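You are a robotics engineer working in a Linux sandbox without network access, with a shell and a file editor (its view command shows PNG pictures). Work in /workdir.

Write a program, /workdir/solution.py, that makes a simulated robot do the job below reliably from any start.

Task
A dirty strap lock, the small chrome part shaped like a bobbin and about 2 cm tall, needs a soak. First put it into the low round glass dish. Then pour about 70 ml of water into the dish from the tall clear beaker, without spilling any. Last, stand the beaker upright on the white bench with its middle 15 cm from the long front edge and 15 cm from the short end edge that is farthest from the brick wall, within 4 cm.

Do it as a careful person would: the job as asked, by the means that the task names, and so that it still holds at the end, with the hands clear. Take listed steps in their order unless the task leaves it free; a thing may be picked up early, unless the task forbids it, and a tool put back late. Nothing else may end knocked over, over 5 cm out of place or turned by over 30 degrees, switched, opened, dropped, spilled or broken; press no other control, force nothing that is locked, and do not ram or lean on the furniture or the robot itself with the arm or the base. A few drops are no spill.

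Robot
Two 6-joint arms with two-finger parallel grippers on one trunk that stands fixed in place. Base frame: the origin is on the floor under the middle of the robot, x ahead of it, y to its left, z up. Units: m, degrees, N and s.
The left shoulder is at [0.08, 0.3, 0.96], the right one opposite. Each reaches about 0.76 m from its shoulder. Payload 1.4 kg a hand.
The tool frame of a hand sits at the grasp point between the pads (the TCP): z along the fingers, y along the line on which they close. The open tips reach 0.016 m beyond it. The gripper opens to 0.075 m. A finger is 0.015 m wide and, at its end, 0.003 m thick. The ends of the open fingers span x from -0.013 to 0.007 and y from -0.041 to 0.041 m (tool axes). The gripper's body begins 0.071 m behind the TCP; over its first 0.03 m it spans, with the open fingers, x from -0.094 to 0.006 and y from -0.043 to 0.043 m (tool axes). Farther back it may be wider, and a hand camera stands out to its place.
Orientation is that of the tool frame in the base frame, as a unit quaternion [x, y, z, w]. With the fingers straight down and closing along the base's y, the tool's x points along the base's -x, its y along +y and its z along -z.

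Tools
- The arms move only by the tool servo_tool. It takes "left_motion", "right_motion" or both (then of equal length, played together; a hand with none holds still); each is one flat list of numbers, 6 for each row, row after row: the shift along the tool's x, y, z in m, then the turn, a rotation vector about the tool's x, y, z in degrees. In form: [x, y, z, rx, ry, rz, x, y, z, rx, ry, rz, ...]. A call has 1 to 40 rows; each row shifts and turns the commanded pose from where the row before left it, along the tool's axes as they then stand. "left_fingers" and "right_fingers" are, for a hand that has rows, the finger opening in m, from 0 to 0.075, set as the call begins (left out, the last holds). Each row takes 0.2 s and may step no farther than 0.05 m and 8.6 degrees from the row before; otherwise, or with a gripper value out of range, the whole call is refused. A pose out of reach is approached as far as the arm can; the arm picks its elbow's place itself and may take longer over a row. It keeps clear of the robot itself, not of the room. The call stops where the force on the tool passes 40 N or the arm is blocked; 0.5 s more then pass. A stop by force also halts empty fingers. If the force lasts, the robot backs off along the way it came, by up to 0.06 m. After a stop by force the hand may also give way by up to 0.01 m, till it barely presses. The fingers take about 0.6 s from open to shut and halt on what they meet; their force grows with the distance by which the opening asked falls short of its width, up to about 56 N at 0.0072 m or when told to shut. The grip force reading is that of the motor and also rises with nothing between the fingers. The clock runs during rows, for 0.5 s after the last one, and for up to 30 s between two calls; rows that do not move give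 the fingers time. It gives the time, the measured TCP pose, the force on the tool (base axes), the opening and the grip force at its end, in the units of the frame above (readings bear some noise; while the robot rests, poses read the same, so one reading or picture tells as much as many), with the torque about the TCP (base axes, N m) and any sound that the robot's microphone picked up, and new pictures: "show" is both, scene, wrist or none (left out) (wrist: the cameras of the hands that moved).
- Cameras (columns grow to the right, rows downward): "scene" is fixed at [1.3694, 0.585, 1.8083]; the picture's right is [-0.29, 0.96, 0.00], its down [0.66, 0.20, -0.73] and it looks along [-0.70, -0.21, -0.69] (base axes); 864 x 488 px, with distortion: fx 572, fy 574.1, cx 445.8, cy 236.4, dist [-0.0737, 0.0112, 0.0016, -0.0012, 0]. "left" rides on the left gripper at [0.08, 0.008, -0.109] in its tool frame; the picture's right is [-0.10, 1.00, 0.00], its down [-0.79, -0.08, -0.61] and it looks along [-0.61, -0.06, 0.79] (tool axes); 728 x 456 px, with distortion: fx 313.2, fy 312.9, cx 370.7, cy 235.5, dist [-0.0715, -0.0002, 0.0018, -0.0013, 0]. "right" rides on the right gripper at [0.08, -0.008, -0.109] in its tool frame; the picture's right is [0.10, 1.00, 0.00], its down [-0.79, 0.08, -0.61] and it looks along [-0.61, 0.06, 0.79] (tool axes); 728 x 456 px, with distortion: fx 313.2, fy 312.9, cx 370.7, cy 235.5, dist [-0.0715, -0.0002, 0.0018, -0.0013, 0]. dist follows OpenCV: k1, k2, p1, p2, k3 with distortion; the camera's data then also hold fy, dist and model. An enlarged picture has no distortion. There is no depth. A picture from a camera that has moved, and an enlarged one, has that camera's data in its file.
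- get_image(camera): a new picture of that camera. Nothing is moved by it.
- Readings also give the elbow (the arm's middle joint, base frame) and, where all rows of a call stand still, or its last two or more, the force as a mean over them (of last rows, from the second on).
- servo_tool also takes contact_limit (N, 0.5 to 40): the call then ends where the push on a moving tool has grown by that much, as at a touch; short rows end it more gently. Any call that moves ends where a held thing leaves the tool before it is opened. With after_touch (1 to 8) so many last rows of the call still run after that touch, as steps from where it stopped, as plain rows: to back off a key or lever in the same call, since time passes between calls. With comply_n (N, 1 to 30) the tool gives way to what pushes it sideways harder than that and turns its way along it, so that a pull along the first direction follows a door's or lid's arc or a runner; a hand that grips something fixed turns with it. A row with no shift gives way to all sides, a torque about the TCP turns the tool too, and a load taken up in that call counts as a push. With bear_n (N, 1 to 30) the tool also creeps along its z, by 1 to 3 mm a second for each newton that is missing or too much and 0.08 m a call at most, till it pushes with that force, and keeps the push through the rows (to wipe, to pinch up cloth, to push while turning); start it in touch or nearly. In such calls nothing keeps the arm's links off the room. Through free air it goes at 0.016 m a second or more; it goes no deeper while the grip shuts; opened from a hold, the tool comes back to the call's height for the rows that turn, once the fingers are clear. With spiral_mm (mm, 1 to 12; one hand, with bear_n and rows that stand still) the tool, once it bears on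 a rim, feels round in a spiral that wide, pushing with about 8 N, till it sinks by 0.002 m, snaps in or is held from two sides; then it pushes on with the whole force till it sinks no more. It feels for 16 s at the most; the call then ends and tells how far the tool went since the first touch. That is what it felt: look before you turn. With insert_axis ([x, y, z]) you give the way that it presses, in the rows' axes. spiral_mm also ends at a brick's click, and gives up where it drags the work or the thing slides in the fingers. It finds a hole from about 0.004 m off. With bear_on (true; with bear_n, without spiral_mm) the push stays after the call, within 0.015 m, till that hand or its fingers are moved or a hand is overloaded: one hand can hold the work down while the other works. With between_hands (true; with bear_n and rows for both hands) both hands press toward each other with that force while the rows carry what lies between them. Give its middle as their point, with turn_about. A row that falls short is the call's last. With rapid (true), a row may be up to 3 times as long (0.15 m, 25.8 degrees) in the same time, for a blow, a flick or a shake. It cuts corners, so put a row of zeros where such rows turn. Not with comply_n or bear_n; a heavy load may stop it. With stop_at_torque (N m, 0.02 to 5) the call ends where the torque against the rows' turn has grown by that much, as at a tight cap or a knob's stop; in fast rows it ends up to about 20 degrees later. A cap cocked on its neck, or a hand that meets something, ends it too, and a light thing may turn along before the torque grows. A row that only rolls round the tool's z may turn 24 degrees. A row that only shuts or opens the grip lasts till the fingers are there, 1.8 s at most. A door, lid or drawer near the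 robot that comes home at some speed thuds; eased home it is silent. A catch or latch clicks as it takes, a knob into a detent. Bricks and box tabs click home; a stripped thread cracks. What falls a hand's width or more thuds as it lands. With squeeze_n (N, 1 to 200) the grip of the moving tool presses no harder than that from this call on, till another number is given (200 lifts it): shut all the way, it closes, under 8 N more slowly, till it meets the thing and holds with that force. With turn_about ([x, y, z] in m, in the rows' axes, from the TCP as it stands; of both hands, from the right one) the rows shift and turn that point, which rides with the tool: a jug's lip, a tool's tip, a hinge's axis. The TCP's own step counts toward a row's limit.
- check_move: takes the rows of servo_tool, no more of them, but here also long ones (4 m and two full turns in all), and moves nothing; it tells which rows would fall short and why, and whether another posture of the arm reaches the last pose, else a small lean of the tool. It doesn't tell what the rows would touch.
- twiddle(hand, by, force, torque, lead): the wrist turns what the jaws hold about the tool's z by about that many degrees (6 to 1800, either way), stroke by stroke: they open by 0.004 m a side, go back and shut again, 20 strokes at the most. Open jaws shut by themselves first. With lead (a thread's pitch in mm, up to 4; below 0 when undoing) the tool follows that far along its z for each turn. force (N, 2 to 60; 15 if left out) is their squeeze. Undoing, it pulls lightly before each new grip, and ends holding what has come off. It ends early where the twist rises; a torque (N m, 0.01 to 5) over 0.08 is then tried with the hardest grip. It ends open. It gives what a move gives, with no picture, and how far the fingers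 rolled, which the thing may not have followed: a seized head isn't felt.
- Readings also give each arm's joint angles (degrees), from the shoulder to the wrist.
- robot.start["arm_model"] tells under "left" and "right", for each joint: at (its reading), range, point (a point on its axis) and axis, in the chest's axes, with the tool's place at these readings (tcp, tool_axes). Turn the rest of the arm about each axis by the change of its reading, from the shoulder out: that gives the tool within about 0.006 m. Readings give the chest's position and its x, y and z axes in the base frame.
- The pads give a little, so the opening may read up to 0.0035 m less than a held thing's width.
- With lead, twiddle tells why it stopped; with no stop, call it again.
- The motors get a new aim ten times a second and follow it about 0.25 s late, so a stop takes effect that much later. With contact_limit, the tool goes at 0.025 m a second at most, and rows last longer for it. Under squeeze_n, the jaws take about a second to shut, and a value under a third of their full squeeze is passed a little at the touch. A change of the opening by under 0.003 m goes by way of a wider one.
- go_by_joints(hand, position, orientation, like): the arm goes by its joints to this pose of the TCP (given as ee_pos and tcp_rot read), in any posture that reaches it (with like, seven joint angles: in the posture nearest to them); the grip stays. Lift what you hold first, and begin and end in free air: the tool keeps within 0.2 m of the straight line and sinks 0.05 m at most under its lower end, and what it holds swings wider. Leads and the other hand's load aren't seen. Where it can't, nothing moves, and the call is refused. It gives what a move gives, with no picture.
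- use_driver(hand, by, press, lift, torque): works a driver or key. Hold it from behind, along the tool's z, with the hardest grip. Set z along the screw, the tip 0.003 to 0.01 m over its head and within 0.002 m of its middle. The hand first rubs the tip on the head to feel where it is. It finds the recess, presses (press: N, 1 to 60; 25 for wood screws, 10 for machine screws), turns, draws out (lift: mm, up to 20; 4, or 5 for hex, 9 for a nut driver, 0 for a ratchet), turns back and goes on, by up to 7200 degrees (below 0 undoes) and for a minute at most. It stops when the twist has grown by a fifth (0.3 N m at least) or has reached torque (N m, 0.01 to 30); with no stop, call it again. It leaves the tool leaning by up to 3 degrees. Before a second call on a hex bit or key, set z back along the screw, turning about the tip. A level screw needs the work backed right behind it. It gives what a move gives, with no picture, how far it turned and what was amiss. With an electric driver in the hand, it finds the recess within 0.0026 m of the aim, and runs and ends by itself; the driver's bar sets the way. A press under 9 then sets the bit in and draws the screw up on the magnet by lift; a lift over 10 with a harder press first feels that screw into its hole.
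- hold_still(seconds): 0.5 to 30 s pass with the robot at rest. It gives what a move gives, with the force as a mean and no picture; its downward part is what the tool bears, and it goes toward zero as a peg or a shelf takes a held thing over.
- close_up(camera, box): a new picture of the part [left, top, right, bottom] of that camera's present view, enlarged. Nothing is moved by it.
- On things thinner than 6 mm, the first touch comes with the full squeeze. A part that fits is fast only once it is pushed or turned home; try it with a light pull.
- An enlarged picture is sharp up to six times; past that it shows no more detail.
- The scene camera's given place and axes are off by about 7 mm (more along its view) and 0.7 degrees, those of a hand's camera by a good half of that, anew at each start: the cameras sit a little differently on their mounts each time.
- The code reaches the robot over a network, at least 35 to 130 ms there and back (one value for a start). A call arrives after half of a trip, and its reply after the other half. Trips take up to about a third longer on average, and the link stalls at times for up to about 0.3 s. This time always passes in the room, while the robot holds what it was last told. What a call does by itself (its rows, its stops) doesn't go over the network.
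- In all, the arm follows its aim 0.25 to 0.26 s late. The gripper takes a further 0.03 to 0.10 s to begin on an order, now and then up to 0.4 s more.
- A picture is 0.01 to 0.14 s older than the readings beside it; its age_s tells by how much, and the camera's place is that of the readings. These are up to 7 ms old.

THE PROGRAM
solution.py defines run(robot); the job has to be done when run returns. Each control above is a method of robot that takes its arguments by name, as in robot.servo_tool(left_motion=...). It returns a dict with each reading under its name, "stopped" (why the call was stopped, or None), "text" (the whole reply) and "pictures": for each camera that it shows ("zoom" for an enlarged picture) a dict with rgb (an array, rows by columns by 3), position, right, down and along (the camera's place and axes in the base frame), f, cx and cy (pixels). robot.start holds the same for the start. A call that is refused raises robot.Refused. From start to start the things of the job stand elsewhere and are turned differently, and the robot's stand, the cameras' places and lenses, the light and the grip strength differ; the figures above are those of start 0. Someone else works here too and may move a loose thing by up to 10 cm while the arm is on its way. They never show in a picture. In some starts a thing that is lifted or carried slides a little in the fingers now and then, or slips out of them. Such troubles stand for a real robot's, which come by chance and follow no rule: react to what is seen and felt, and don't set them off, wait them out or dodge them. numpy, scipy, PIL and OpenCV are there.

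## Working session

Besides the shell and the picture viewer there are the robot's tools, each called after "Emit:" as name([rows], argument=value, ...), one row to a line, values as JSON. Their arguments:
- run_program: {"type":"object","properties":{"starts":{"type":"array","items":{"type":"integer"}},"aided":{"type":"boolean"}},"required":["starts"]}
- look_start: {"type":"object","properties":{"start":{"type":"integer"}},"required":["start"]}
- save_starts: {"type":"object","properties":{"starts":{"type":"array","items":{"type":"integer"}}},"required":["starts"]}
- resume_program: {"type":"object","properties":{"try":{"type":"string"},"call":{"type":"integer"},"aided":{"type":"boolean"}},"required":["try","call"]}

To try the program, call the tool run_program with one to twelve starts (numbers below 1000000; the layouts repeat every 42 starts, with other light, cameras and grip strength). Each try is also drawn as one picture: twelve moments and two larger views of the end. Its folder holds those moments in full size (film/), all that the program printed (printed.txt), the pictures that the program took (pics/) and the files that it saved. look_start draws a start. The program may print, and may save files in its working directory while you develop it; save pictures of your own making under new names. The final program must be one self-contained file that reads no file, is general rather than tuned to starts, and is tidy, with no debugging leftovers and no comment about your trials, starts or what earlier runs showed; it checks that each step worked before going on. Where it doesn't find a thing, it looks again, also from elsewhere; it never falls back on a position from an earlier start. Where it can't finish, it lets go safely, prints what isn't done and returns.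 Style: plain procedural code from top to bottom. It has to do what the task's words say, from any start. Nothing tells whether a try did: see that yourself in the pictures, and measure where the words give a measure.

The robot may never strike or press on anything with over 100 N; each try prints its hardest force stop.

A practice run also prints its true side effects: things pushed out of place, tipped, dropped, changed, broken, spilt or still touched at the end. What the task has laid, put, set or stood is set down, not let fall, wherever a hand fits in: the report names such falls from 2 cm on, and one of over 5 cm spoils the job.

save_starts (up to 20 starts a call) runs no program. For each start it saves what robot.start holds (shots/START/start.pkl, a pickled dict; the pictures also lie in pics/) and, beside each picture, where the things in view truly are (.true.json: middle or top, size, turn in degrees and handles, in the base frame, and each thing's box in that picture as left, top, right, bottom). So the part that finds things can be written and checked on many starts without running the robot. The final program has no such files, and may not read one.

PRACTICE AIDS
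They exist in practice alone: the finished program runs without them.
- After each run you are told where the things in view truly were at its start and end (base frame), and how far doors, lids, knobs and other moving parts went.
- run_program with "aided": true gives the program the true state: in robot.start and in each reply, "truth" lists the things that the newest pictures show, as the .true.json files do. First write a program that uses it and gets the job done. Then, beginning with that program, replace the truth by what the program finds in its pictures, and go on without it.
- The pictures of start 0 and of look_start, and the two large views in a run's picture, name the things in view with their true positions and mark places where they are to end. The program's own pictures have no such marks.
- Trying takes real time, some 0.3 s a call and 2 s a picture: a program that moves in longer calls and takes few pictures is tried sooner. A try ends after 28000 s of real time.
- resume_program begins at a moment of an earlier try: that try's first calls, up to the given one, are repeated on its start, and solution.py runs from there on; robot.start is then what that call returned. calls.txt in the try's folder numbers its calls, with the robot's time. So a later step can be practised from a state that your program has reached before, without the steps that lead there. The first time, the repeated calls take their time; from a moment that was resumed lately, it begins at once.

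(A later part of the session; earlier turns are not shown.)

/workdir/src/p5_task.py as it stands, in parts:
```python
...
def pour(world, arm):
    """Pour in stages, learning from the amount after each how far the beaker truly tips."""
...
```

```bash
cd /workdir && cat src/p5_task.py; ls dev runs; cat dev/ed.py dev/lib.py dev/show.py
```

```text
# ---------------------------------------------------------------- handling

def travel(world, arm, target, gap):
    """Take the empty hand to a pose, around the things."""
    stops = route(world, arm, target, max(gap, arm["gap"]))
    follow(arm, straight([where(arm), *stops], 0.025, 6), **{arm["hand"] + "_fingers": gap})


def park(world):
    for arm in world["arms"].values():
        target = parking(world, arm)
        if not arm["held"] and length((target - where(arm))[:3, 3]) > 0.04:
            if arm["read"][2, 3] < BENCH_TOP:
                move(arm, [shifted(where(arm), (BENCH_TOP + 0.07 - arm["read"][2, 3]) * UP)], 0.03)
            travel(world, arm, target, min(arm["gap"], WIDE_OPEN))


def survey(world, things):
    """Find the things: where they were, else anywhere in the scene camera's view, else with the hands' cameras."""
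    missing = [thing for thing in things if not still_there(world, thing)]
    missing = missing and search(world, "scene", missing)
    if missing:
        park(world)
        missing = search(world, "scene", missing)
    for arm in world["arms"].values():
        for azimuth in (-25, 5):
            if missing and not arm["held"]:
                travel(world, arm, lookout(arm, SIDE[arm["hand"]] * azimuth, 60, 0.36), WIDE_OPEN)
                missing = search(world, arm["hand"], missing)
                park(world)
    if missing:
        raise Retry(f"the {missing[0]['name']} was not found")


def take_bearings(world):
    """Let each hand look at the glass nearest to it, so as to relate its readings to the scene camera."""
    for arm in world["arms"].values():
        for thing in sorted((BEAKER, DISH), key=lambda one: length(place_of(world, one) - TURRET[arm["hand"]])):
            toward = place_of(world, thing) - TURRET[arm["hand"]]
            travel(world, arm, lookout(arm, azimuth_of(toward), 55, np.clip(length(toward) - 0.18, 0.26, 0.45)), WIDE_OPEN)
            try:
                sight(world, arm, thing, 0.07)
                break
            except Retry as trouble:
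                print(trouble)
        park(world)


def check_hold(world, arm):
    """Make sure that the hand still has its thing, and see how the beaker sits in it."""
    thing = arm["held"]
    if not thing["gaps"][0] < arm["gap"] < thing["gaps"][1]:
        raise Retry(f"the {thing['name']} is not in the fingers")
    if thing is BEAKER:
        pose = where(arm, "read")
        stand = pose @ np.linalg.inv(arm["grip"])
        middle = middle_of(BEAKER, stand[:3, 3], stand[:3, 2])
        found = (seek(world, arm["hand"], BEAKER, middle, [stand[:3, 2]], 0.012)
                 or seek(world, arm["hand"], BEAKER, middle, [stand[:3, 2]], 0.04, 15))
        if not found:
            raise Retry("the beaker is not seen in the hand")
        middle, axis, _ = found
        ahead = unit(np.cross(pose[:3, 1], axis))
        stand = make_pose(middle - axis * BEAKER["height"] / 2, np.transpose([ahead, np.cross(axis, ahead), axis]))
        before, arm["grip"] = arm["grip"], np.linalg.inv(stand) @ pose
        note('  grip', arm['grip'][:3, 3] * 1000, turn_between(before, arm['grip']))  #D
        if abs((arm["grip"] - before)[2, 3]) > 0.008 or length(turn_between(before, arm["grip"])) > 8:
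            raise Retry("the beaker has slid in the fingers")


def pick_up(world, arm, thing, grip):
    """Close in on a thing by stages, looking at it from each, then grip and lift it."""
    sunk = 0.006 if is_lying(world, thing) else 0
    target = shifted(reaching(world, arm, thing, grip[None], place_of(world, thing)[None])[1][0, 0], -sunk * UP)
    first, *nearer = [backed(target, *stop) for stop in thing["way"]]
    travel(world, arm, first, thing["open"])
    check_places(world, on_bench(world))
    sight(world, arm, thing, 0.035)
    arm["way out"] = [first]
    for stop in nearer:
        move(arm, [stop], 0.012)
        settle(arm, 0.003)
        arm["way out"].insert(0, stop)
        sight(world, arm, thing, 0.018)
    move(arm, [nearer[-1], target], 0.005)
    settle(arm)
    set_fingers(arm, 0, squeeze_n=thing["squeeze"])
    if not thing["gaps"][0] < arm["gap"] < thing["gaps"][1]:
        raise Retry(f"the fingers missed the {thing['name']}")
    weight = thing["weight"] - (0.01 * world["poured"] if thing is BEAKER else 0)
    arm.update(held=thing, grip=shifted(grip, -sunk * UP), load=weight)
    move(arm, [backed(target, 0.007, CARRY_HEIGHT)], 0.004)
    settle(arm, 0.004)
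    check_hold(world, arm)


def carry(world, arm, target):
    """Carry the held thing low over the bench to a pose of the tool, checking the hold on the way."""
    path = straight([where(arm), *route(world, arm, target, arm["gap"])], 0.01, 2.5)
    for leg in np.array_split(path, len(path) // 16 + 1):
        follow(arm, leg)
        check_hold(world, arm)
    settle(arm, 0.003)


def release(world, arm, gap):
    """Open the fingers and draw the hand back along its way out."""
    arm.update(held=None, load=0.0)
    set_fingers(arm, min(gap, WIDE_OPEN))
    if arm["way out"]:
        way, arm["way out"] = arm["way out"], []
        move(arm, way, 0.01)
    park(world)


def set_down(world, arm, spot):
    """Carry the held thing to a spot of the bench, let the bench take its weight, and let go."""
    thing = arm["held"]
    stand = reaching(world, arm, thing, arm["grip"][None], spot[None])[1][0, 0] @ np.linalg.inv(arm["grip"])
    carry(world, arm, backed(stand @ arm["grip"], 0.004, CARRY_HEIGHT))
    lower(world, arm, stand)


def lower(world, arm, stand):
    thing, target = arm["held"], stand @ arm["grip"]
    move(arm, [target], 0.003)
    if arm["load"]:
        arm["load"] /= 2
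        move(arm, [shifted(target, -0.002 * UP)], 0.003)
        arm["load"] = 0.0
        move(arm, [shifted(target, -0.004 * UP)], 0.003)
    world["seen"][thing["name"]] = (middle_of(thing, stand[:3, 3], UP), UP)
    arm["way out"] = [backed(where(arm, "read"), *stop) for stop in thing["way"][::-1]]
    release(world, arm, thing["open"])


# ---------------------------------------------------------------- the strap lock

def put_in_dish(world, arm):
    target = reaching(world, arm, DISH, grips_of(DISH), place_of(world, DISH)[None])
    target = target[1][target[0].argmin(), 0]
    above = backed(target, *DISH["way"][0])
    check_places(world, on_bench(world))
    carry(world, arm, above)
    sight(world, arm, DISH, 0.025)
    move(arm, [above, target], 0.005)
    settle(arm, 0.004)
    arm["way out"] = [above]
    world["seen"][LOCK["name"]] = (middle_of(LOCK, place_of(world, DISH), UP), world["seen"][LOCK["name"]][1])
    release(world, arm, arm["gap"] + 0.012)


def lock_is_in(world):
    survey(world, THINGS)
    world["lock in dish"] = length(place_of(world, LOCK) - place_of(world, DISH)) < 0.032
    return world["lock in dish"]


# ---------------------------------------------------------------- the water

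def content(thing, level, tilt=0.0):
    """Millilitres in a glass, with the water up to a level on the wall toward which it tilts."""
    floor, narrow, top, wide = thing["inside"]
    heights, radii = np.linspace(floor, top, 400), np.linspace(narrow, wide, 400)
    dry = (heights - np.reshape(level, (-1, 1))) / np.tan(np.radians(np.reshape(tilt, (-1, 1))) + 1e-6) + wide
    chord = np.clip(dry / radii, -1, 1)
    return 1e6 * (top - floor) * (radii ** 2 * (np.arccos(chord) - chord * np.sqrt(1 - chord ** 2))).mean(-1)


def tilt_that_leaves(millilitres):
    tilts = np.arange(90, 0, -0.25)
    return np.interp(millilitres, content(BEAKER, BEAKER["height"], tilts), tilts)


def water_votes(world, camera, thing, middle, axis, amounts):
    """For each amount, how well a camera sees the ring that so much water makes on a glass's wall."""
    found = seek(world, camera, thing, middle, [axis], 0.035, 4)
    if not found:
        return 0 * amounts
    middle, axis, picture = found
    floor, narrow, top, wide = thing["inside"]
    levels = np.arange(floor + 0.003, top - 0.004, 0.0002)
    spokes = np.array([heading(azimuth) for azimuth in range(0, 360, 4)])
    centres = middle + np.outer(levels - thing["height"] / 2, axis)
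    rings = centres[:, None] + np.interp(levels, [floor, top], [narrow, wide])[:, None, None] * spokes
    field = blurred(edge_field(picture), 0.0004 * pixels_a_metre(picture, middle))
    votes = agreement(field, project(picture, rings), edge_keys(picture, rings, np.cross(UP, spokes)))
    log_water(camera, thing, levels, votes)  #D
    return np.interp(amounts, content(thing, levels), votes - np.median(votes), 0, 0)


def watch(world, arm, place):
    """Turn a free hand's camera on a place from above, keeping the hand by its own shoulder."""
    azimuth = azimuth_of(place - TURRET[arm["hand"]]) + 20 * SIDE[arm["hand"]]
    travel(world, arm, shifted(lookout(arm, azimuth, 50), 0.06 * UP), WIDE_OPEN)


def measure_supply(world):
    """See how much water the beaker holds."""
    amounts = np.arange(WANTED_ML + 10, 340, 0.5)
    for arm in world["arms"].values():
        watch(world, arm, place_of(world, BEAKER))
    votes = sum(water_votes(world, camera, BEAKER, *world["seen"]["beaker"], amounts) for camera in ("scene", *HANDS))
    park(world)
    if votes.max() < 0.15:
        raise Retry("the water's level is not seen")
    world["supply"] = amounts[votes.argmax()]
    print(f"The beaker holds {world['supply']:.0f} ml")


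def measure_poured(world, arm, expected):
    """See how much water has gone from the upright beaker into the dish."""
    world["robot"].hold_still(seconds=2)
    stand = where(arm, "read") @ np.linalg.inv(arm["grip"])
    amounts = np.arange(0, 120, 0.5)
    votes = -0.1 * ((amounts - expected) / 15) ** 2
    for camera in ("scene", *HANDS):
        weight = 0.3 if camera == arm["hand"] else 1
        votes += weight * water_votes(world, camera, DISH, *world["seen"]["dish"], amounts)
        votes += weight * water_votes(world, camera, BEAKER, middle_of(BEAKER, stand[:3, 3], stand[:3, 2]), stand[:3, 2],
                                      world["supply"] - amounts)
    world["poured"] = amounts[votes.argmax()]
    print(f"{world['poured']:.0f} ml are in the dish")


def tip_and_return(world, arm, facing, way, tilt):
    """Tip the beaker over the dish, slowly from where the water nears the lip, and bring it back upright."""
    slow = min(tilt, tilt_that_leaves(world["supply"] - world["poured"])) - 6
    follow(arm, pouring(world, facing, way, np.linspace(0, slow, 28)) @ arm["grip"])
    try:
        settle(arm)
        check_places(world, [DISH])
        for tilts in np.array_split(np.linspace(slow, tilt, int((tilt - slow) / 0.2)), int(tilt - slow)):
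            learn_trim(arm, 0.4)
            follow(arm, pouring(world, facing, way, tilts) @ arm["grip"])
        log_pour(world, arm, tilt)  #D
        world["robot"].hold_still(seconds=4)
        follow(arm, pouring(world, facing, way, np.linspace(tilt, slow, 8)) @ arm["grip"])
        world["robot"].hold_still(seconds=2)
    finally:
        move(arm, pouring(world, facing, way, np.linspace(slow, 0, 28)) @ arm["grip"], 0.01)


def pour(world, arm):
    """Pour in stages, learning from the amount after each how far the beaker truly tips."""
    facing, way = best_pour(world, arm, arm["grip"][None])[1][0]
    note('pour', facing, way - facing)  #D
    check_places(world, [DISH])
    carry(world, arm, pouring(world, facing, way, [0])[0] @ arm["grip"])
    watch(world, next(other for other in world["arms"].values() if other is not arm), place_of(world, DISH))
    lead, aim = 0.0, min(max(WANTED_ML - 28, world["poured"] + 10), WANTED_ML)
    for _ in range(5):
        sight(world, arm, DISH, 0.025)
        check_hold(world, arm)
        before, tilt = world["poured"], tilt_that_leaves(world["supply"] - aim) + lead
        tip_and_return(world, arm, facing, way, tilt)
        settle(arm, 0.003)
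        measure_poured(world, arm, aim)
        if enough_poured(world):
            return park(world)
        lead = tilt - tilt_that_leaves(world["supply"] - world["poured"])
        aim = WANTED_ML if world["poured"] > before + 6 else aim
    raise Retry("too little water has come out")


def enough_poured(world):
    return world["poured"] > WANTED_ML - 6


# ---------------------------------------------------------------- the beaker's place

def stand_at_goal(world, arm):
    set_down(world, arm, world["goal"])
    survey(world, [BEAKER])
    world["goal"] = world["goal"] - np.clip(place_of(world, BEAKER) - apply(world["bench"], BEAKER_PLACE), -0.04, 0.04)


def beaker_is_placed(world):
    return BEAKER in on_bench(world) and length(place_of(world, BEAKER) - apply(world["bench"], BEAKER_PLACE)) < 0.018


# ---------------------------------------------------------------- the job

def holder_of(world):
    return next((arm for arm in world["arms"].values() if arm["held"]), None)


def recover(world):
    """Open and park each hand that holds nothing, and find the things anew."""
    for arm in world["arms"].values():
        thing = arm["held"]
        if thing:
            send(arm, [arm["command"]] * 4)
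            if thing["gaps"][0] < arm["gap"] < thing["gaps"][1]:
                continue
            arm["way out"] = [backed(where(arm, "read"), *stop) for stop in thing["way"][::-1]]
        if arm["way out"]:
            release(world, arm, WIDE_OPEN if world["lock in dish"] else LOCK["open"])
    park(world)
    survey(world, on_bench(world))


def do_step(world, thing, ending_cost, ending, is_done):
    """Get a thing into a hand that can do the step, by way of the bench where needed, and do it."""
    troubles = 0
    for _ in range(30):
        try:
            if world["upset"]:
                recover(world)
                world["upset"] = False
            if holder_of(world) is None:
                if is_done(world):
                    return
                arm, grip, _ = choose(world, thing, ending_cost)
                pick_up(world, arm, thing, grip)
            arm, _, relay = choose(world, thing, ending_cost, holder_of(world))
            if relay is None:
                world["tilt"] = None
                ending(world, arm)
                if is_done(world):
                    return
            else:
                set_down(world, arm, relay)
                survey(world, [thing])
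        except Retry as trouble:
            print(f"Looking again: {trouble}")
            note('RETRY', trouble)  #D
            world["upset"], troubles = True, troubles + 1
            if troubles > 9:
                raise GiveUp(str(trouble))
    raise GiveUp(f"the {thing['name']} did not come to its place")


def run(robot):
    scene = carried(robot.start["pictures"]["scene"], np.eye(4))
    world = {"robot": robot, "scene": scene, "arms": {}, "seen": {}, "lock in dish": False, "supply": None, "poured": 0.0, "upset": False}
    for hand in HANDS:
        arm = world["arms"][hand] = new_arm(robot, hand)
        arm["lens"] = hand_lens(arm, robot.start["pictures"][hand])
        arm["way out"] = []
    try:
        world["bench"], seen = find_corner(scene)
        world["goal"] = apply(world["bench"], BEAKER_PLACE)
        survey(world, THINGS)
        park(world)
        take_bearings(world)
        measure_supply(world)
        do_step(world, LOCK, dish_cost, put_in_dish, lock_is_in)
        do_step(world, BEAKER, pour_cost, pour, enough_poured)
        do_step(world, BEAKER, place_cost, stand_at_goal, beaker_is_placed)
        print("Done")
    except (GiveUp, Retry) as trouble:
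        print("Not done:", trouble)
    finally:  #D
        log_end(world)  #D
dev:
__pycache__
calib.py
ed.py
exp_data.py
exp_play.py
exp_pour.py
kin.py
lay.py
lib.py
m.jpg
mont.py
sheet0.jpg
sheet1.jpg
sheet2.jpg
sheet3.jpg
sheet4.jpg
show.py
survey.py
t1.py
t2.py
t3.py
t4.py
t5.py
t6.py
t7.py
t8.py
t9.py

runs:
002_start1
005_start1
006_start1
007_start1
008_start1
009_start16
009_start21
010_start1
011_start16
012_start16
013_start1
013_start10
013_start16
013_start21
014_start21
015_start21
import glob,re
def rep(old,new,count=1):
    hits=[f for f in glob.glob('/workdir/src/p*.py') if old in open(f).read()]
    assert len(hits)==1,(len(hits),old)
    s=open(hits[0]).read(); assert count is None or s.count(old)==count,(s.count(old),old)
    open(hits[0],'w').write(s.replace(old,new))
def redef(name,new):
    for f in glob.glob('/workdir/src/p*.py'):
        s=open(f).read(); m=re.search(r'^def '+name+r'\(.*?\n(?=\n*(?:[^\s]|\Z))',s,re.S|re.M)
        if m:
            rest=s[m.end():]
            open(f,'w').write(s[:m.start()]+(new.strip('\n')+'\n'+rest if new.strip() else rest.lstrip('\n'))); return
    raise KeyError(name)
import glob,sys
sys.path.insert(0,'/workdir/dev')
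for _f in sorted(glob.glob('/workdir/src/p*.py')): exec(compile(open(_f).read(),_f,'exec'))
from kin import loadpic
np.set_printoptions(precision=4,suppress=True,linewidth=170)
def draw(pic,thing,foot,axis,im=None,col=(0,0,255)):
    if im is None: im=pic['rgb'][:,:,::-1].copy()
    for u in project(pic,outline(thing,foot,axis,pic['position'],120)[0]):
        if np.abs(u).max()<3000: cv2.circle(im,(int(u[0]*16),int(u[1]*16)),14,col,-1,cv2.LINE_AA,4)
    return im
def crop(pic,im,thing,foot,axis,size=300,label=''):
    u=project(pic,outline(thing,foot,axis,pic['position'])[0]); c=(u.min(0)+u.max(0))/2; w=max((u.max(0)-u.min(0)).max()*0.62,30)
    s=size/(2*w); out=cv2.warpAffine(im,np.array([[s,0,-(c[0]-w)*s],[0,s,-(c[1]-w)*s]]),(size,size),flags=cv2.INTER_CUBIC)
    cv2.putText(out,label,(3,12),0,0.4,(255,0,0),1); return out
def sheet(ims,cols,path='/workdir/dev/m.jpg'):
    ims=list(ims)
    while len(ims)%cols: ims.append(ims[0]*0)
    cv2.imwrite(path,np.vstack([np.hstack(ims[i:i+cols]) for i in range(0,len(ims),cols)]),[cv2.IMWRITE_JPEG_QUALITY,92])
# show.py cols size run:n,n ...   draws saved fits
from lib import *
def loadfit(f):
    d=pickle.load(open(f,'rb')); p=d['picture']; p['rgb']=cv2.imdecode(p['rgb'],1); H,W=p['rgb'].shape[:2]
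    p['hidden']=np.unpackbits(p['hidden'])[:H*W].reshape(H,W)>0; d['thing']={t['name']:t for t in THINGS}[d['name']]; return d
def tile(d,size,label):
    p=d['picture']; im=crop(p,draw(p,d['thing'],d['foot'],d['axis']),d['thing'],d['foot'],d['axis'],size)
    if d['camera']!='scene': im=im[::-1,::-1].copy()
    cv2.putText(im,label,(3,14),0,0.5,(255,0,0),1); return im
if __name__=='__main__':
    ims=[]
    for a in sys.argv[3:]:
        r,ns=a.split(':')
        for n in ns.split(','):
            d=loadfit(f'/workdir/runs/{r}/fits/{int(n):03d}.pkl'); ims.append(tile(d,int(sys.argv[2]),f"{r[9:]}:{n} {d['score']:.2f}"))
    sheet(ims,int(sys.argv[1]))
```

View /workdir/runs/013_start21/fits0.jpg

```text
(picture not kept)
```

```bash
cd /workdir && cat runs/013_start21/log.txt | cut -c1-170; ls runs/013_start21
```

```text
0 mount [ 3.6  3.3 -7.8]
0 mount [-1.2 -3.3 -0.9]
0 guesses beaker [(0.58, [0.6, 0.31]), (0.44, [0.6, 0.3]), (0.41, [0.72, -0.05])]
0 #1 scene beaker 0.75/1.00 d [-0.6  4.6 -6.8] lean 0.5
0 guesses dish [(0.61, [0.58, 0.16]), (0.47, [0.59, 0.38]), (0.37, [0.72, -0.02])]
0 #2 scene dish 0.76/1.00 d [ 1.8 -5.3  4.5] lean 0.6
0 guesses strap lock [(0.53, [0.72, -0.17]), (0.48, [0.47, 0.14]), (0.42, [0.6, 0.28])]
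0 #3 scene strap lock 0.45/1.00 NO d [ 0.2  0.2 -2.6] lean 0.1
0 #4 scene strap lock 0.65/1.00 d [ 1.2 -3.9  5. ] lean 0.2
7.9 route left [1.8 0. ] 1.8 [[30, 30, 101], [31, 30, 101], [30, 31, 101], [30, 36, 103], [30, 39, 111]]
12.8 route right [1.8 0. ] 1.8 [[31, -30, 101], [31, -30, 101], [30, -33, 103], [30, -35, 105], [30, -39, 111]]
15.8 route left [0.  0.1] 0.1 [[30, 39, 111], [36, 35, 111], [40, 32, 111], [41, 31, 111], [42, 30, 111]]
17.9 #5 left beaker 0.63/1.00 d [ -5.5 -15.1  -6.5] lean 2.0
17.9   shift [ -8.4 -11.9 -10.8] twist [-1.2  1.4  0.8]
17.9 route left [0.1 0. ] 0.1 [[43, 31, 112], [42, 32, 112], [39, 35, 112], [36, 37, 112], [31, 40, 112]]
21.9 route right [0.  0.7] 0.7 [[30, -39, 111], [35, -20, 109], [37, -12, 109], [39, -3, 110], [40, -1, 111]]
26.3 #6 right dish 0.75/1.00 d [-12.4 -13.3 -12.2] lean 2.6
26.3   shift [-7.6 -7.9 -1.8] twist [-0.3 -2.6  0.2]
26.3 route right [0.7 0. ] 0.7 [[41, 0, 111], [39, -9, 108], [37, -19, 108], [33, -30, 109], [31, -38, 111]]
31.4 route left [0.  0.5] 0.5 [[31, 40, 112], [31, 40, 114], [31, 40, 115], [31, 40, 117], [31, 40, 118]]
32.8 route right [0.  1.4] 1.4 [[31, -38, 111], [32, -33, 111], [32, -29, 111], [31, -19, 114], [30, -17, 117]]
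36.3 #7 scene beaker 0.77/1.00 d [-1.4  8.  -8.5] lean 0.5
36.3    water scene beaker 56.8mm 179ml 0.72 | 105.8mm 354ml 0.31 | 42.2mm 130ml 0.26 |
36.3 #8 left beaker 0.64/1.00 d [ 3.1 -2.2 -7.5] lean 2.1
36.3    water left beaker 56.8mm 179ml 0.51 | 96.4mm 319ml 0.35 | 100.6mm 335ml 0.32 |
36.3 #9 right beaker 0.71/0.98 d [-13.5  15.4  -6.7] lean 0.5
36.3    water right beaker 57.0mm 180ml 0.58 | 105.8mm 354ml 0.15 | 94.2mm 311ml 0.15 |
36.3 route left [0.5 0. ] 0.5 [[31, 40, 118], [31, 40, 117], [31, 40, 115], [31, 40, 114], [31, 40, 112]]
39.3 route right [1.4 0. ] 1.4 [[30, -17, 117], [31, -20, 112], [32, -28, 110], [32, -33, 111], [31, -38, 111]]
42.4 #10 scene beaker 0.76/1.00 d [-1.4  8.  -8.4] lean 0.5
42.4 #11 scene dish 0.76/1.00 d [ 0.7 -3.2  4.1] lean 0.4
42.4 #12 scene strap lock 0.67/1.00 d [ 0.7 -1.7  2.3] lean 0.2
42.4 choose strap lock 0.8 left [-6.   0.  22.5] 48 None
42.4 route left [0. 0.] 0.0 [[31, 40, 112], [32, 35, 111], [33, 30, 110], [34, 25, 109], [34, 20, 108]]
46.3 #13 scene beaker 0.75/1.00 d [-1.4  7.9 -8.5] lean 0.5
46.3 #14 scene dish 0.76/1.00 d [ 0.7 -3.3  4.5] lean 0.5
46.3 #15 scene strap lock 0.67/1.00 d [ 0.7 -1.7  2.5] lean 0.2
46.3 #16 left strap lock 0.72/1.00 d [ 15.3  -2.7 -10.7] lean 3.7
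46.3   shift [  6.9 -14.6 -21.5] twist [-1.2  1.4  0.8]
50.9 #17 left strap lock 0.70/1.00 d [-4.5  3.6 11.9] lean 3.1
50.9   shift [  2.4 -11.   -9.7] twist [-1.2  1.4  0.8]
53.1 #18 left strap lock 0.71/1.00 d [-1.1  0.4  1.7] lean 2.4
53.1   shift [  1.3 -10.6  -7.9] twist [-1.2  1.4  0.8]
61.2 choose strap lock 0.4 left [-6.   0.  22.5] 48 None
61.2 #19 scene beaker 0.76/1.00 d [-1.2  7.4 -8. ] lean 0.5
61.2 #20 scene dish 0.72/1.00 d [ 1.  -4.7  6.5] lean 0.6
61.2 route left [1.1 1.7] 1.7 [[46, 15, 98], [49, 15, 99], [50, 16, 100], [52, 17, 102], [55, 16, 103]]
65.5 #21 left dish 0.71/1.00 d [-6.9  4.   3.4] lean 2.8
65.5   shift [-2.5 -7.6 -3.1] twist [-1.2 -1.5  0.8]
73.7 route left [0.1 0. ] 0.1 [[55, 16, 103], [49, 23, 105], [43, 28, 107], [36, 35, 109], [31, 40, 111]]
77.5 #22 scene beaker 0.77/1.00 d [-1.4  7.7 -8.2] lean 0.4
77.5 #23 scene dish 0.74/1.00 d [ 0.8 -3.3  4.6] lean 0.5
77.5 #24 scene strap lock 0.59/1.00 d [ -6.4  21.4 -20.1] lean 0.3
77.5 choose beaker 1.8 left [-2.  0. 64.] 28 None
77.5 route left [0. 0.] 0.0 [[31, 40, 111], [35, 37, 110], [39, 35, 108], [43, 33, 107], [47, 31, 105]]
80.9 #25 scene beaker 0.74/1.00 d [-1.2  6.5 -7. ] lean 0.5
80.9 #26 scene dish 0.74/1.00 d [ 0.8 -4.   5.4] lean 0.5
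80.9 #27 left beaker 0.57/1.00 d [ 6.  -4.   0.7] lean 0.5
80.9   shift [  3.3 -11.   -2.8] twist [-1.4 -1.3  1.3]
84.3 #28 left beaker 0.52/1.00 d [-2.7  1.2 -0.6] lean 0.6
84.3   shift [  0.8 -10.1  -3.1] twist [-1.2 -1.7  0.8]
85.9 #29 left beaker 0.49/1.00 d [-0.8 -0.5  0.2] lean 0.2
85.9   shift [  0.  -10.6  -2.8] twist [-1.1 -1.7  0.6]
92.3 #30 left beaker 0.35/0.68 d [0.2 0.9 0. ] lean 0.5
92.3   grip [-2.1 -0.9 64. ] [-0.1  0.6 -0. ]
92.3 choose beaker 2.0 left [-2.1 -0.9 64. ] 29 None
92.3 pour -52.62259643783759 -39.99999999999999
92.3 #31 scene dish 0.72/1.00 d [ 1.2 -4.9  6.9] lean 0.5
92.3 route left [0.  0.4] 0.4 [[59, 30, 102], [59, 29, 102], [59, 28, 102], [59, 27, 102], [59, 26, 103]]
96.4 #32 left beaker 0.41/0.69 d [-0.  -0.8  0.2] lean 0.4
96.4   grip [-2.4 -0.2 63.8] [ 0.4 -0.1 -0. ]
99.7 #33 left beaker 0.40/0.68 d [0.6 0.7 0.1] lean 0.5
99.7   grip [-2.3 -1.  63.7] [-0.2 -0.3 -0. ]
99.7 route right [0.  1.4] 1.4 [[31, -38, 111], [32, -32, 111], [32, -26, 112], [32, -21, 115], [31, -20, 117]]
103.2 #34 left dish 0.44/1.00 d [-2.8  4.3  8.6] lean 2.2
103.2   shift [-3.5 -3.9  2. ] twist [-1.4  0.3  1.3]
103.2 #35 left beaker 0.40/0.69 d [ 0.  -0.1 -0.1] lean 2.5
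103.2   grip [-2.3 -0.9 63.8] [-0.1  0.2 -0. ]
111.9 #36 scene dish 0.73/1.00 d [ 1.  -4.4  6. ] lean 0.5
130.3 TILT 63.1 63 [0.955, 1.082]
130.3    pour err [-3.5  7.2  6.4] way [-0. -1.]
146.0 #37 scene dish 0.72/1.00 d [ 0.8 -4.   6. ] lean 1.5
146.0    water scene dish 7.6mm 16ml 0.34 | 13.4mm 36ml 0.31 | 30.8mm 106ml 0.05 |
146.0 #38 scene beaker 0.72/1.00 d [ -2.2  20.3 -11.1] lean 0.6
146.0    water scene beaker 49.0mm 153ml 0.59 | 105.8mm 354ml 0.36 | 41.2mm 126ml 0.20 |
146.0 #39 left dish 0.43/1.00 d [  3.  -20.5  -2.8] lean 0.9
146.0    water left dish 26.0mm 86ml 0.11 | 11.2mm 29ml 0.10 | 8.2mm 18ml 0.09 |
146.0 #40 left beaker 0.37/0.66 d [-0.  -0.8 -0.3] lean 0.7
146.0    water left beaker 49.6mm 154ml 0.70 | 13.4mm 37ml 0.42 | 27.0mm 80ml 0.38 |
146.0 #41 right dish 0.70/1.00 d [-9.6  2.9 -4.1] lean 0.8
146.0    water right dish 12.2mm 32ml 0.37 | 9.4mm 22ml 0.33 | 30.8mm 106ml 0.01 |
146.0 #42 right beaker 0.47/1.00 d [-9.1 21.3 -7.6] lean 0.3
146.0    water right beaker 49.4mm 154ml 0.51 | 15.2mm 42ml 0.32 | 31.0mm 93ml 0.25 |
146.0 #43 left dish 0.42/1.00 d [  2.6 -19.   -2.6] lean 0.9
146.0   shift [ -1.  -21.7  -2.4] twist [-1.6  1.   1.7]
146.0 #44 left beaker 0.39/0.69 d [ 0.1  0.1 -0.1] lean 0.8
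146.0   grip [-2.3 -1.1 64. ] [-0.2  0.3 -0. ]
159.8 #45 scene dish 0.71/1.00 d [-0.5  1.8 -1.5] lean 0.6
181.7 TILT 69.0 66 [0.958, 1.085]
181.7    pour err [ -1.4 -10.8   3.5] way [-0. -1.]
198.4 #46 scene dish 0.74/1.00 d [ 1.2 -5.1  6.5] lean 1.7
198.4    water scene dish 20.8mm 65ml 0.23 | 15.2mm 43ml 0.10 | 10.0mm 24ml 0.05 |
198.4 #47 scene beaker 0.71/1.00 d [ -0.5   4.1 -16.9] lean 3.5
198.4    water scene beaker 40.0mm 123ml 0.54 | 105.8mm 354ml 0.48 | 11.4mm 30ml 0.19 |
198.4 #48 left dish 0.40/1.00 NO d [-2.9 19.8  3.1] lean 0.8
198.4 #49 left beaker 0.33/0.64 d [ 0.5  0.2 -0.1] lean 3.7
198.4    water left beaker 39.8mm 122ml 0.66 | 24.6mm 72ml 0.41 | 13.2mm 36ml 0.36 |
198.4 #50 right dish 0.69/1.00 d [-7.6  1.7 -4.5] lean 0.7
198.4    water right dish 20.0mm 61ml 0.36 | 11.2mm 29ml 0.03 | 6.0mm 10ml 0.03 |
198.4 #51 right beaker 0.43/1.00 d [ -5.5   1.2 -11.1] lean 4.1
198.4    water right beaker 40.4mm 124ml 0.52 | 15.8mm 43ml 0.30 | 27.4mm 81ml 0.16 |
198.4 #52 left dish 0.40/1.00 NO d [-0.5  1.  -0.2] lean 0.4
198.4 RETRY the left hand doesn't see the dish where it was
206.7 route right [1.4 0. ] 1.4 [[31, -20, 117], [32, -24, 112], [33, -30, 111], [31, -36, 111], [31, -38, 111]]
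209.5 #53 scene dish 0.70/1.00 d [ 0.2 -0.7  0.9] lean 0.8
209.5 choose beaker 1.6 left [-2.3 -1.1 64. ] 29 None
209.5 pour -53.715875451326866 -40.0
209.5 #54 scene dish 0.70/1.00 d [ 0.3 -1.3  1.7] lean 0.9
209.5 route left [0.4 0.4] 0.4 [[59, 26, 103], [59, 26, 103], [59, 26, 103], [59, 26, 103], [59, 26, 103]]
211.8 #55 left beaker 0.36/0.64 d [-0.1  0.4  0.1] lean 3.5
211.8   grip [-1.4 -1.2 64. ] [-0.3  3.2 -0. ]
211.8 route right [0.  1.4] 1.4 [[31, -38, 111], [32, -32, 111], [32, -26, 112], [32, -21, 115], [31, -20, 117]]
215.1 #56 left dish 0.40/1.00 NO d [-0.3  0.2 -0.1] lean 0.1
215.1 RETRY the left hand doesn't see the dish where it was
216.8 route right [1.4 0. ] 1.4 [[31, -20, 117], [32, -23, 112], [33, -30, 111], [31, -36, 111], [31, -38, 111]]
219.6 #57 scene dish 0.70/1.00 d [-0.3 -0.1  0.3] lean 0.6
219.6 choose beaker 3.6 left [-1.4 -1.2 64. ] 32 None
219.6 pour -29.71929351283947 -55.0
219.6 #58 scene dish 0.71/1.00 d [ 0.6 -1.4  1.9] lean 0.9
219.6 route left [0.5 0.4] 0.5 [[59, 26, 103], [58, 26, 103], [58, 26, 103], [58, 26, 103], [57, 26, 103]]
223.3 #59 left beaker 0.35/0.63 d [-0.1 -0.   0.1] lean 0.3
223.3   grip [-1.4 -1.1 63.9] [-0.1 -0.3  0. ]
223.3 route right [0.  1.4] 1.4 [[31, -38, 111], [32, -32, 111], [32, -26, 112], [32, -21, 115], [31, -20, 117]]
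226.6 #60 left dish 0.50/1.00 d [ 1.1  2.3 -2.7] lean 2.2
226.6   shift [  0.1 -22.2  -1.2] twist [-0.7 -0.   0.1]
226.6 #61 left beaker 0.35/0.64 d [-0.   0.  -0.1] lean 2.1
226.6   grip [-1.3 -1.1 63.9] [ 0.1  0.2 -0. ]
246.4 TILT 66.8 67 [0.954, 1.087]
246.4    pour err [ -1.1 -13.    5. ] way [ 0.1 -1. ]
262.9 #62 scene dish 0.74/1.00 d [ 1.6 -6.5  8.4] lean 1.9
262.9    water scene dish 24.2mm 79ml 0.21 | 19.8mm 61ml 0.16 | 10.6mm 26ml 0.07 |
262.9 #63 scene beaker 0.64/1.00 d [-1.  -0.8 -9.9] lean 2.1
262.9    water scene beaker 35.8mm 108ml 0.48 | 105.8mm 354ml 0.26 | 12.4mm 33ml 0.14 |
262.9 #64 left dish 0.54/1.00 d [-2.9  9.8  0.2] lean 0.8
262.9    water left dish 23.4mm 75ml 0.28 | 14.8mm 42ml 0.18 | 30.8mm 106ml 0.02 |
262.9 #65 left beaker 0.35/0.63 d [ 0.6 -0.4 -0.5] lean 1.3
262.9    water left beaker 35.6mm 108ml 0.53 | 20.2mm 58ml 0.39 | 9.4mm 24ml 0.31 |
262.9 #66 right dish 0.69/1.00 d [-11.7   3.6  -3.8] lean 0.6
262.9    water right dish 23.2mm 74ml 0.43 | 11.6mm 30ml 0.03 | 30.8mm 106ml 0.01 |
262.9 #67 right beaker 0.40/1.00 NO d [-10.6   0.5  -6.8] lean 2.4
262.9 route right [1.4 0. ] 1.4 [[31, -20, 117], [32, -23, 112], [33, -30, 111], [31, -36, 111], [31, -38, 111]]
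272.2 choose beaker 3.6 left [-1.3 -1.1 63.9] 32 [49.8  2.6 94. ]
272.2 route left [0.4 0. ] 0.7 [[57, 26, 103], [51, 25, 102], [49, 21, 103], [48, 18, 102], [49, 3, 102]]
276.5 #68 left beaker 0.39/0.67 d [-0.3 -1.3 -0.6] lean 1.7
276.5   grip [-1.6  0.1 64.6] [ 0.5  0.9 -0. ]
280.5 #69 left beaker 0.42/0.64 d [0.2 1.  0.3] lean 1.3
280.5   grip [-1.4 -0.8 64.2] [-0.6 -0.6  0. ]
291.8 route left [0. 0.] 0.0 [[39, 10, 105], [37, 18, 107], [35, 26, 108], [32, 34, 110], [30, 41, 111]]
295.7 #70 scene beaker 0.77/1.00 d [ -2.  -11.3  -1.2] lean 0.2
295.7 choose beaker 0.1 right [-2.  0. 64.] 28 None
295.7 route right [0. 0.] 0.0 [[31, -38, 111], [33, -31, 110], [35, -23, 108], [37, -15, 107], [39, -6, 105]]
300.2 #71 scene beaker 0.74/1.00 d [-0.2  0.2 -0.5] lean 0.2
300.2 #72 scene dish 0.73/1.00 d [-1.1  3.7 -4.8] lean 0.3
300.2 #73 right beaker 0.60/1.00 d [ 9.  -2.4 -1.5] lean 4.0
300.2   shift [ -3.  -10.8 -11.7] twist [-1.3  0.9  1.9]
304.6 #74 right beaker 0.47/1.00 d [ 5.8 -2.8  3.2] lean 3.7
304.6   shift [  3.8 -13.2  -4.2] twist [-0.8 -2.7  1.2]
307.1 #75 right beaker 0.47/1.00 d [-0.  -1.6 -0.4] lean 0.3
307.1   shift [  3.7 -14.7  -4.6] twist [-0.9 -2.6  1.4]
313.8 #76 right beaker 0.30/0.65 d [ 0.8  0.1 -1.1] lean 2.2
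313.8   grip [-2.3  0.4 65.2] [0.2 2.2 0. ]
313.8 choose beaker 0.0 right [-2.3  0.4 65.2] 30 None
313.8 route right [0. 0.] 0.0 [[49, 1, 102], [51, -2, 102], [54, -5, 102], [56, -7, 102], [58, -10, 102]]
316.7 #77 right beaker 0.31/0.64 d [-0.3  0.3 -0. ] lean 1.0
316.7   grip [-2.2 -0.  65.2] [0.1 0.  0. ]
319.3 #78 right beaker 0.31/0.61 d [-1.8 -0.1  0.8] lean 1.5
319.3   grip [-0.7 -0.5 64.4] [-0.1 -1.6 -0. ]
329.1 route right [0. 0.] 0.0 [[46, -14, 105], [42, -20, 107], [38, -26, 108], [34, -32, 110], [30, -37, 111]]
332.2 #79 scene beaker 0.75/1.00 d [ 0.4 -1.4  2.5] lean 0.2
332.2 #80 scene beaker 0.75/1.00 d [ 0.4 -0.9  2.3] lean 0.3
332.2    water scene beaker 35.6mm 108ml 0.59 | 105.8mm 354ml 0.41 | 9.2mm 23ml 0.21 |
332.2 #81 scene dish 0.76/1.00 d [ 0.7 -2.4  1.9] lean 1.4
332.2    water scene dish 25.2mm 82ml 0.20 | 20.4mm 63ml 0.12 | 10.8mm 27ml 0.04 |
calls.txt
film
film.png
fits
fits0.jpg
fits1.jpg
log.txt
pics
pour36.jpg
pour45.jpg
pour61.jpg
pourh36.jpg
pourh45.jpg
pourh61.jpg
printed.txt
solution.py
trace.txt
```

```bash
cd /workdir && cat dev/mont.py; python - <<'E'
import cv2,numpy as np,glob
fs=sorted(glob.glob('runs/013_start*/pour[0-9]*.jpg'))
print(fs)
ims=[cv2.resize(cv2.imread(f),(648,366)) for f in fs]
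for im,f in zip(ims,fs): cv2.putText(im,f[5:],(5,18),0,0.6,(255,0,0),1)
while len(ims)%3: ims.append(ims[0]*0)
cv2.imwrite('dev/m.jpg',np.vstack([np.hstack(ims[i:i+3]) for i in range(0,len(ims),3)]))
E
grep -h -A1 TILT runs/013_start*/log.txt
```

```text
import sys,cv2,numpy as np
# mont.py out cols width files...
out,cols,w=sys.argv[1],int(sys.argv[2]),int(sys.argv[3])
ims=[]
for f in sys.argv[4:]:
    im=cv2.imread(f); h=int(im.shape[0]*w/im.shape[1])
    im=cv2.resize(im,(w,h),interpolation=cv2.INTER_AREA if w<im.shape[1] else cv2.INTER_CUBIC)
    cv2.putText(im,'/'.join(f.replace('/pics','').split('/')[-2:])[:-4],(4,14),0,0.45,(0,0,255),1)
    ims.append(im)
H=max(i.shape[0] for i in ims)
ims=[np.pad(i,((0,H-i.shape[0]),(0,0),(0,0))) for i in ims]
while len(ims)%cols: ims.append(ims[0]*0)
cv2.imwrite(out,np.vstack([np.hstack(ims[i:i+cols]) for i in range(0,len(ims),cols)]),[cv2.IMWRITE_JPEG_QUALITY,92])
['runs/013_start1/pour36.jpg', 'runs/013_start1/pour44.jpg', 'runs/013_start1/pour52.jpg', 'runs/013_start10/pour35.jpg', 'runs/013_start10/pour44.jpg', 'runs/013_start10/pour53.jpg', 'runs/013_start21/pour36.jpg', 'runs/013_start21/pour45.jpg', 'runs/013_start21/pour61.jpg']
148.8 TILT 63.3 62 [0.937, 1.077]
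148.8    pour err [-7.9  0.9 -4.5] way [0. 1.]
--
204.4 TILT 69.5 67 [0.941, 1.077]
204.4    pour err [-3.9  9.8 -9.1] way [0. 1.]
--
252.4 TILT 70.5 69 [0.946, 1.08]
252.4    pour err [-2.9  9.5 -6.1] way [0. 1.]
--
136.1 TILT 63.3 64 [0.951, 1.065]
136.1    pour err [  9.  -16.   -3.5] way [-0.3 -0.9]
--
184.0 TILT 67.6 67 [0.961, 1.071]
184.0    pour err [  6.2 -10.3   0.1] way [-0.3 -0.9]
--
230.4 TILT 68.5 69 [0.96, 1.068]
230.4    pour err [  7.3 -14.1  -2.9] way [-0.3 -0.9]
--
130.3 TILT 63.1 63 [0.955, 1.082]
130.3    pour err [-3.5  7.2  6.4] way [-0. -1.]
--
181.7 TILT 69.0 66 [0.958, 1.085]
181.7    pour err [ -1.4 -10.8   3.5] way [-0. -1.]
--
246.4 TILT 66.8 67 [0.954, 1.087]
246.4    pour err [ -1.1 -13.    5. ] way [ 0.1 -1. ]
```

View /workdir/dev/m.jpg

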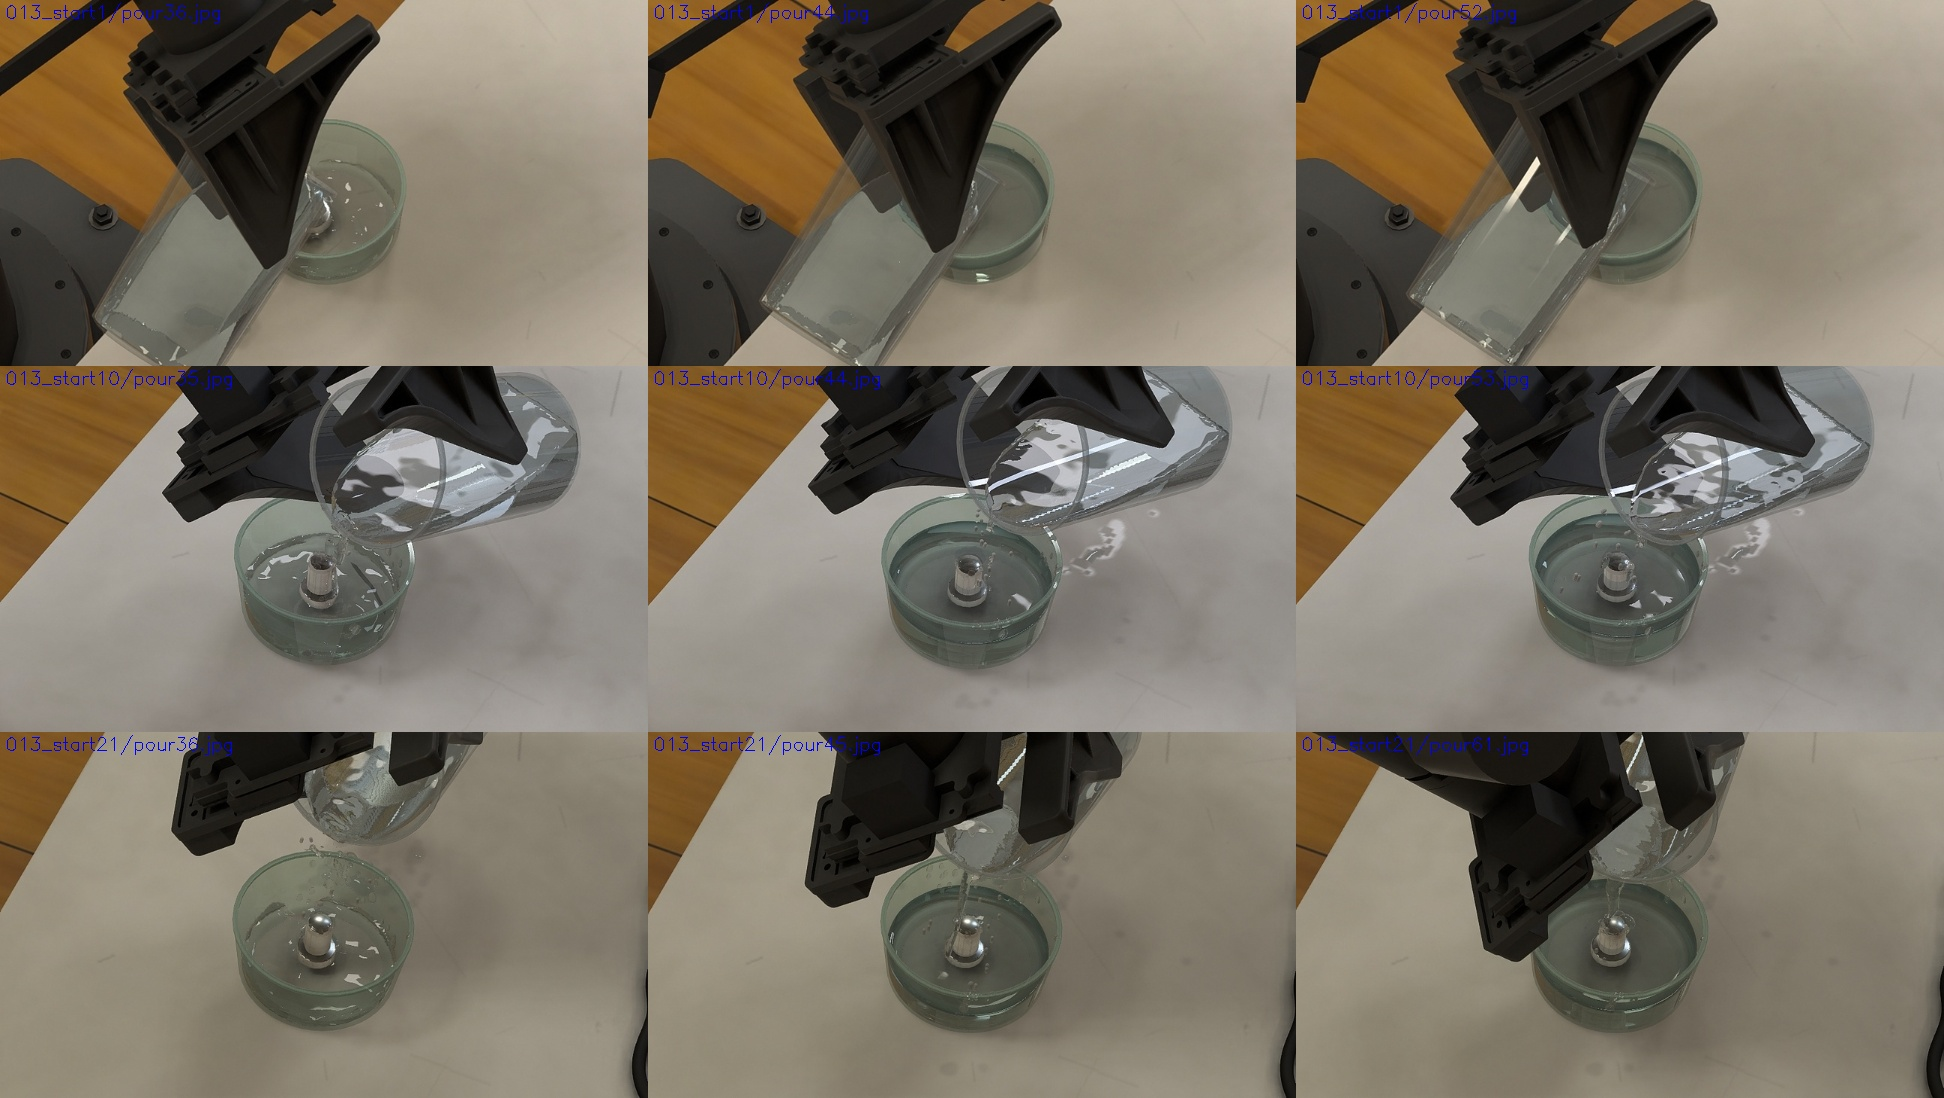

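```bash
cd /workdir && python dev/mont.py dev/m.jpg 3 640 runs/013_start*/pourh*.jpg
```

```text
(no output)
```

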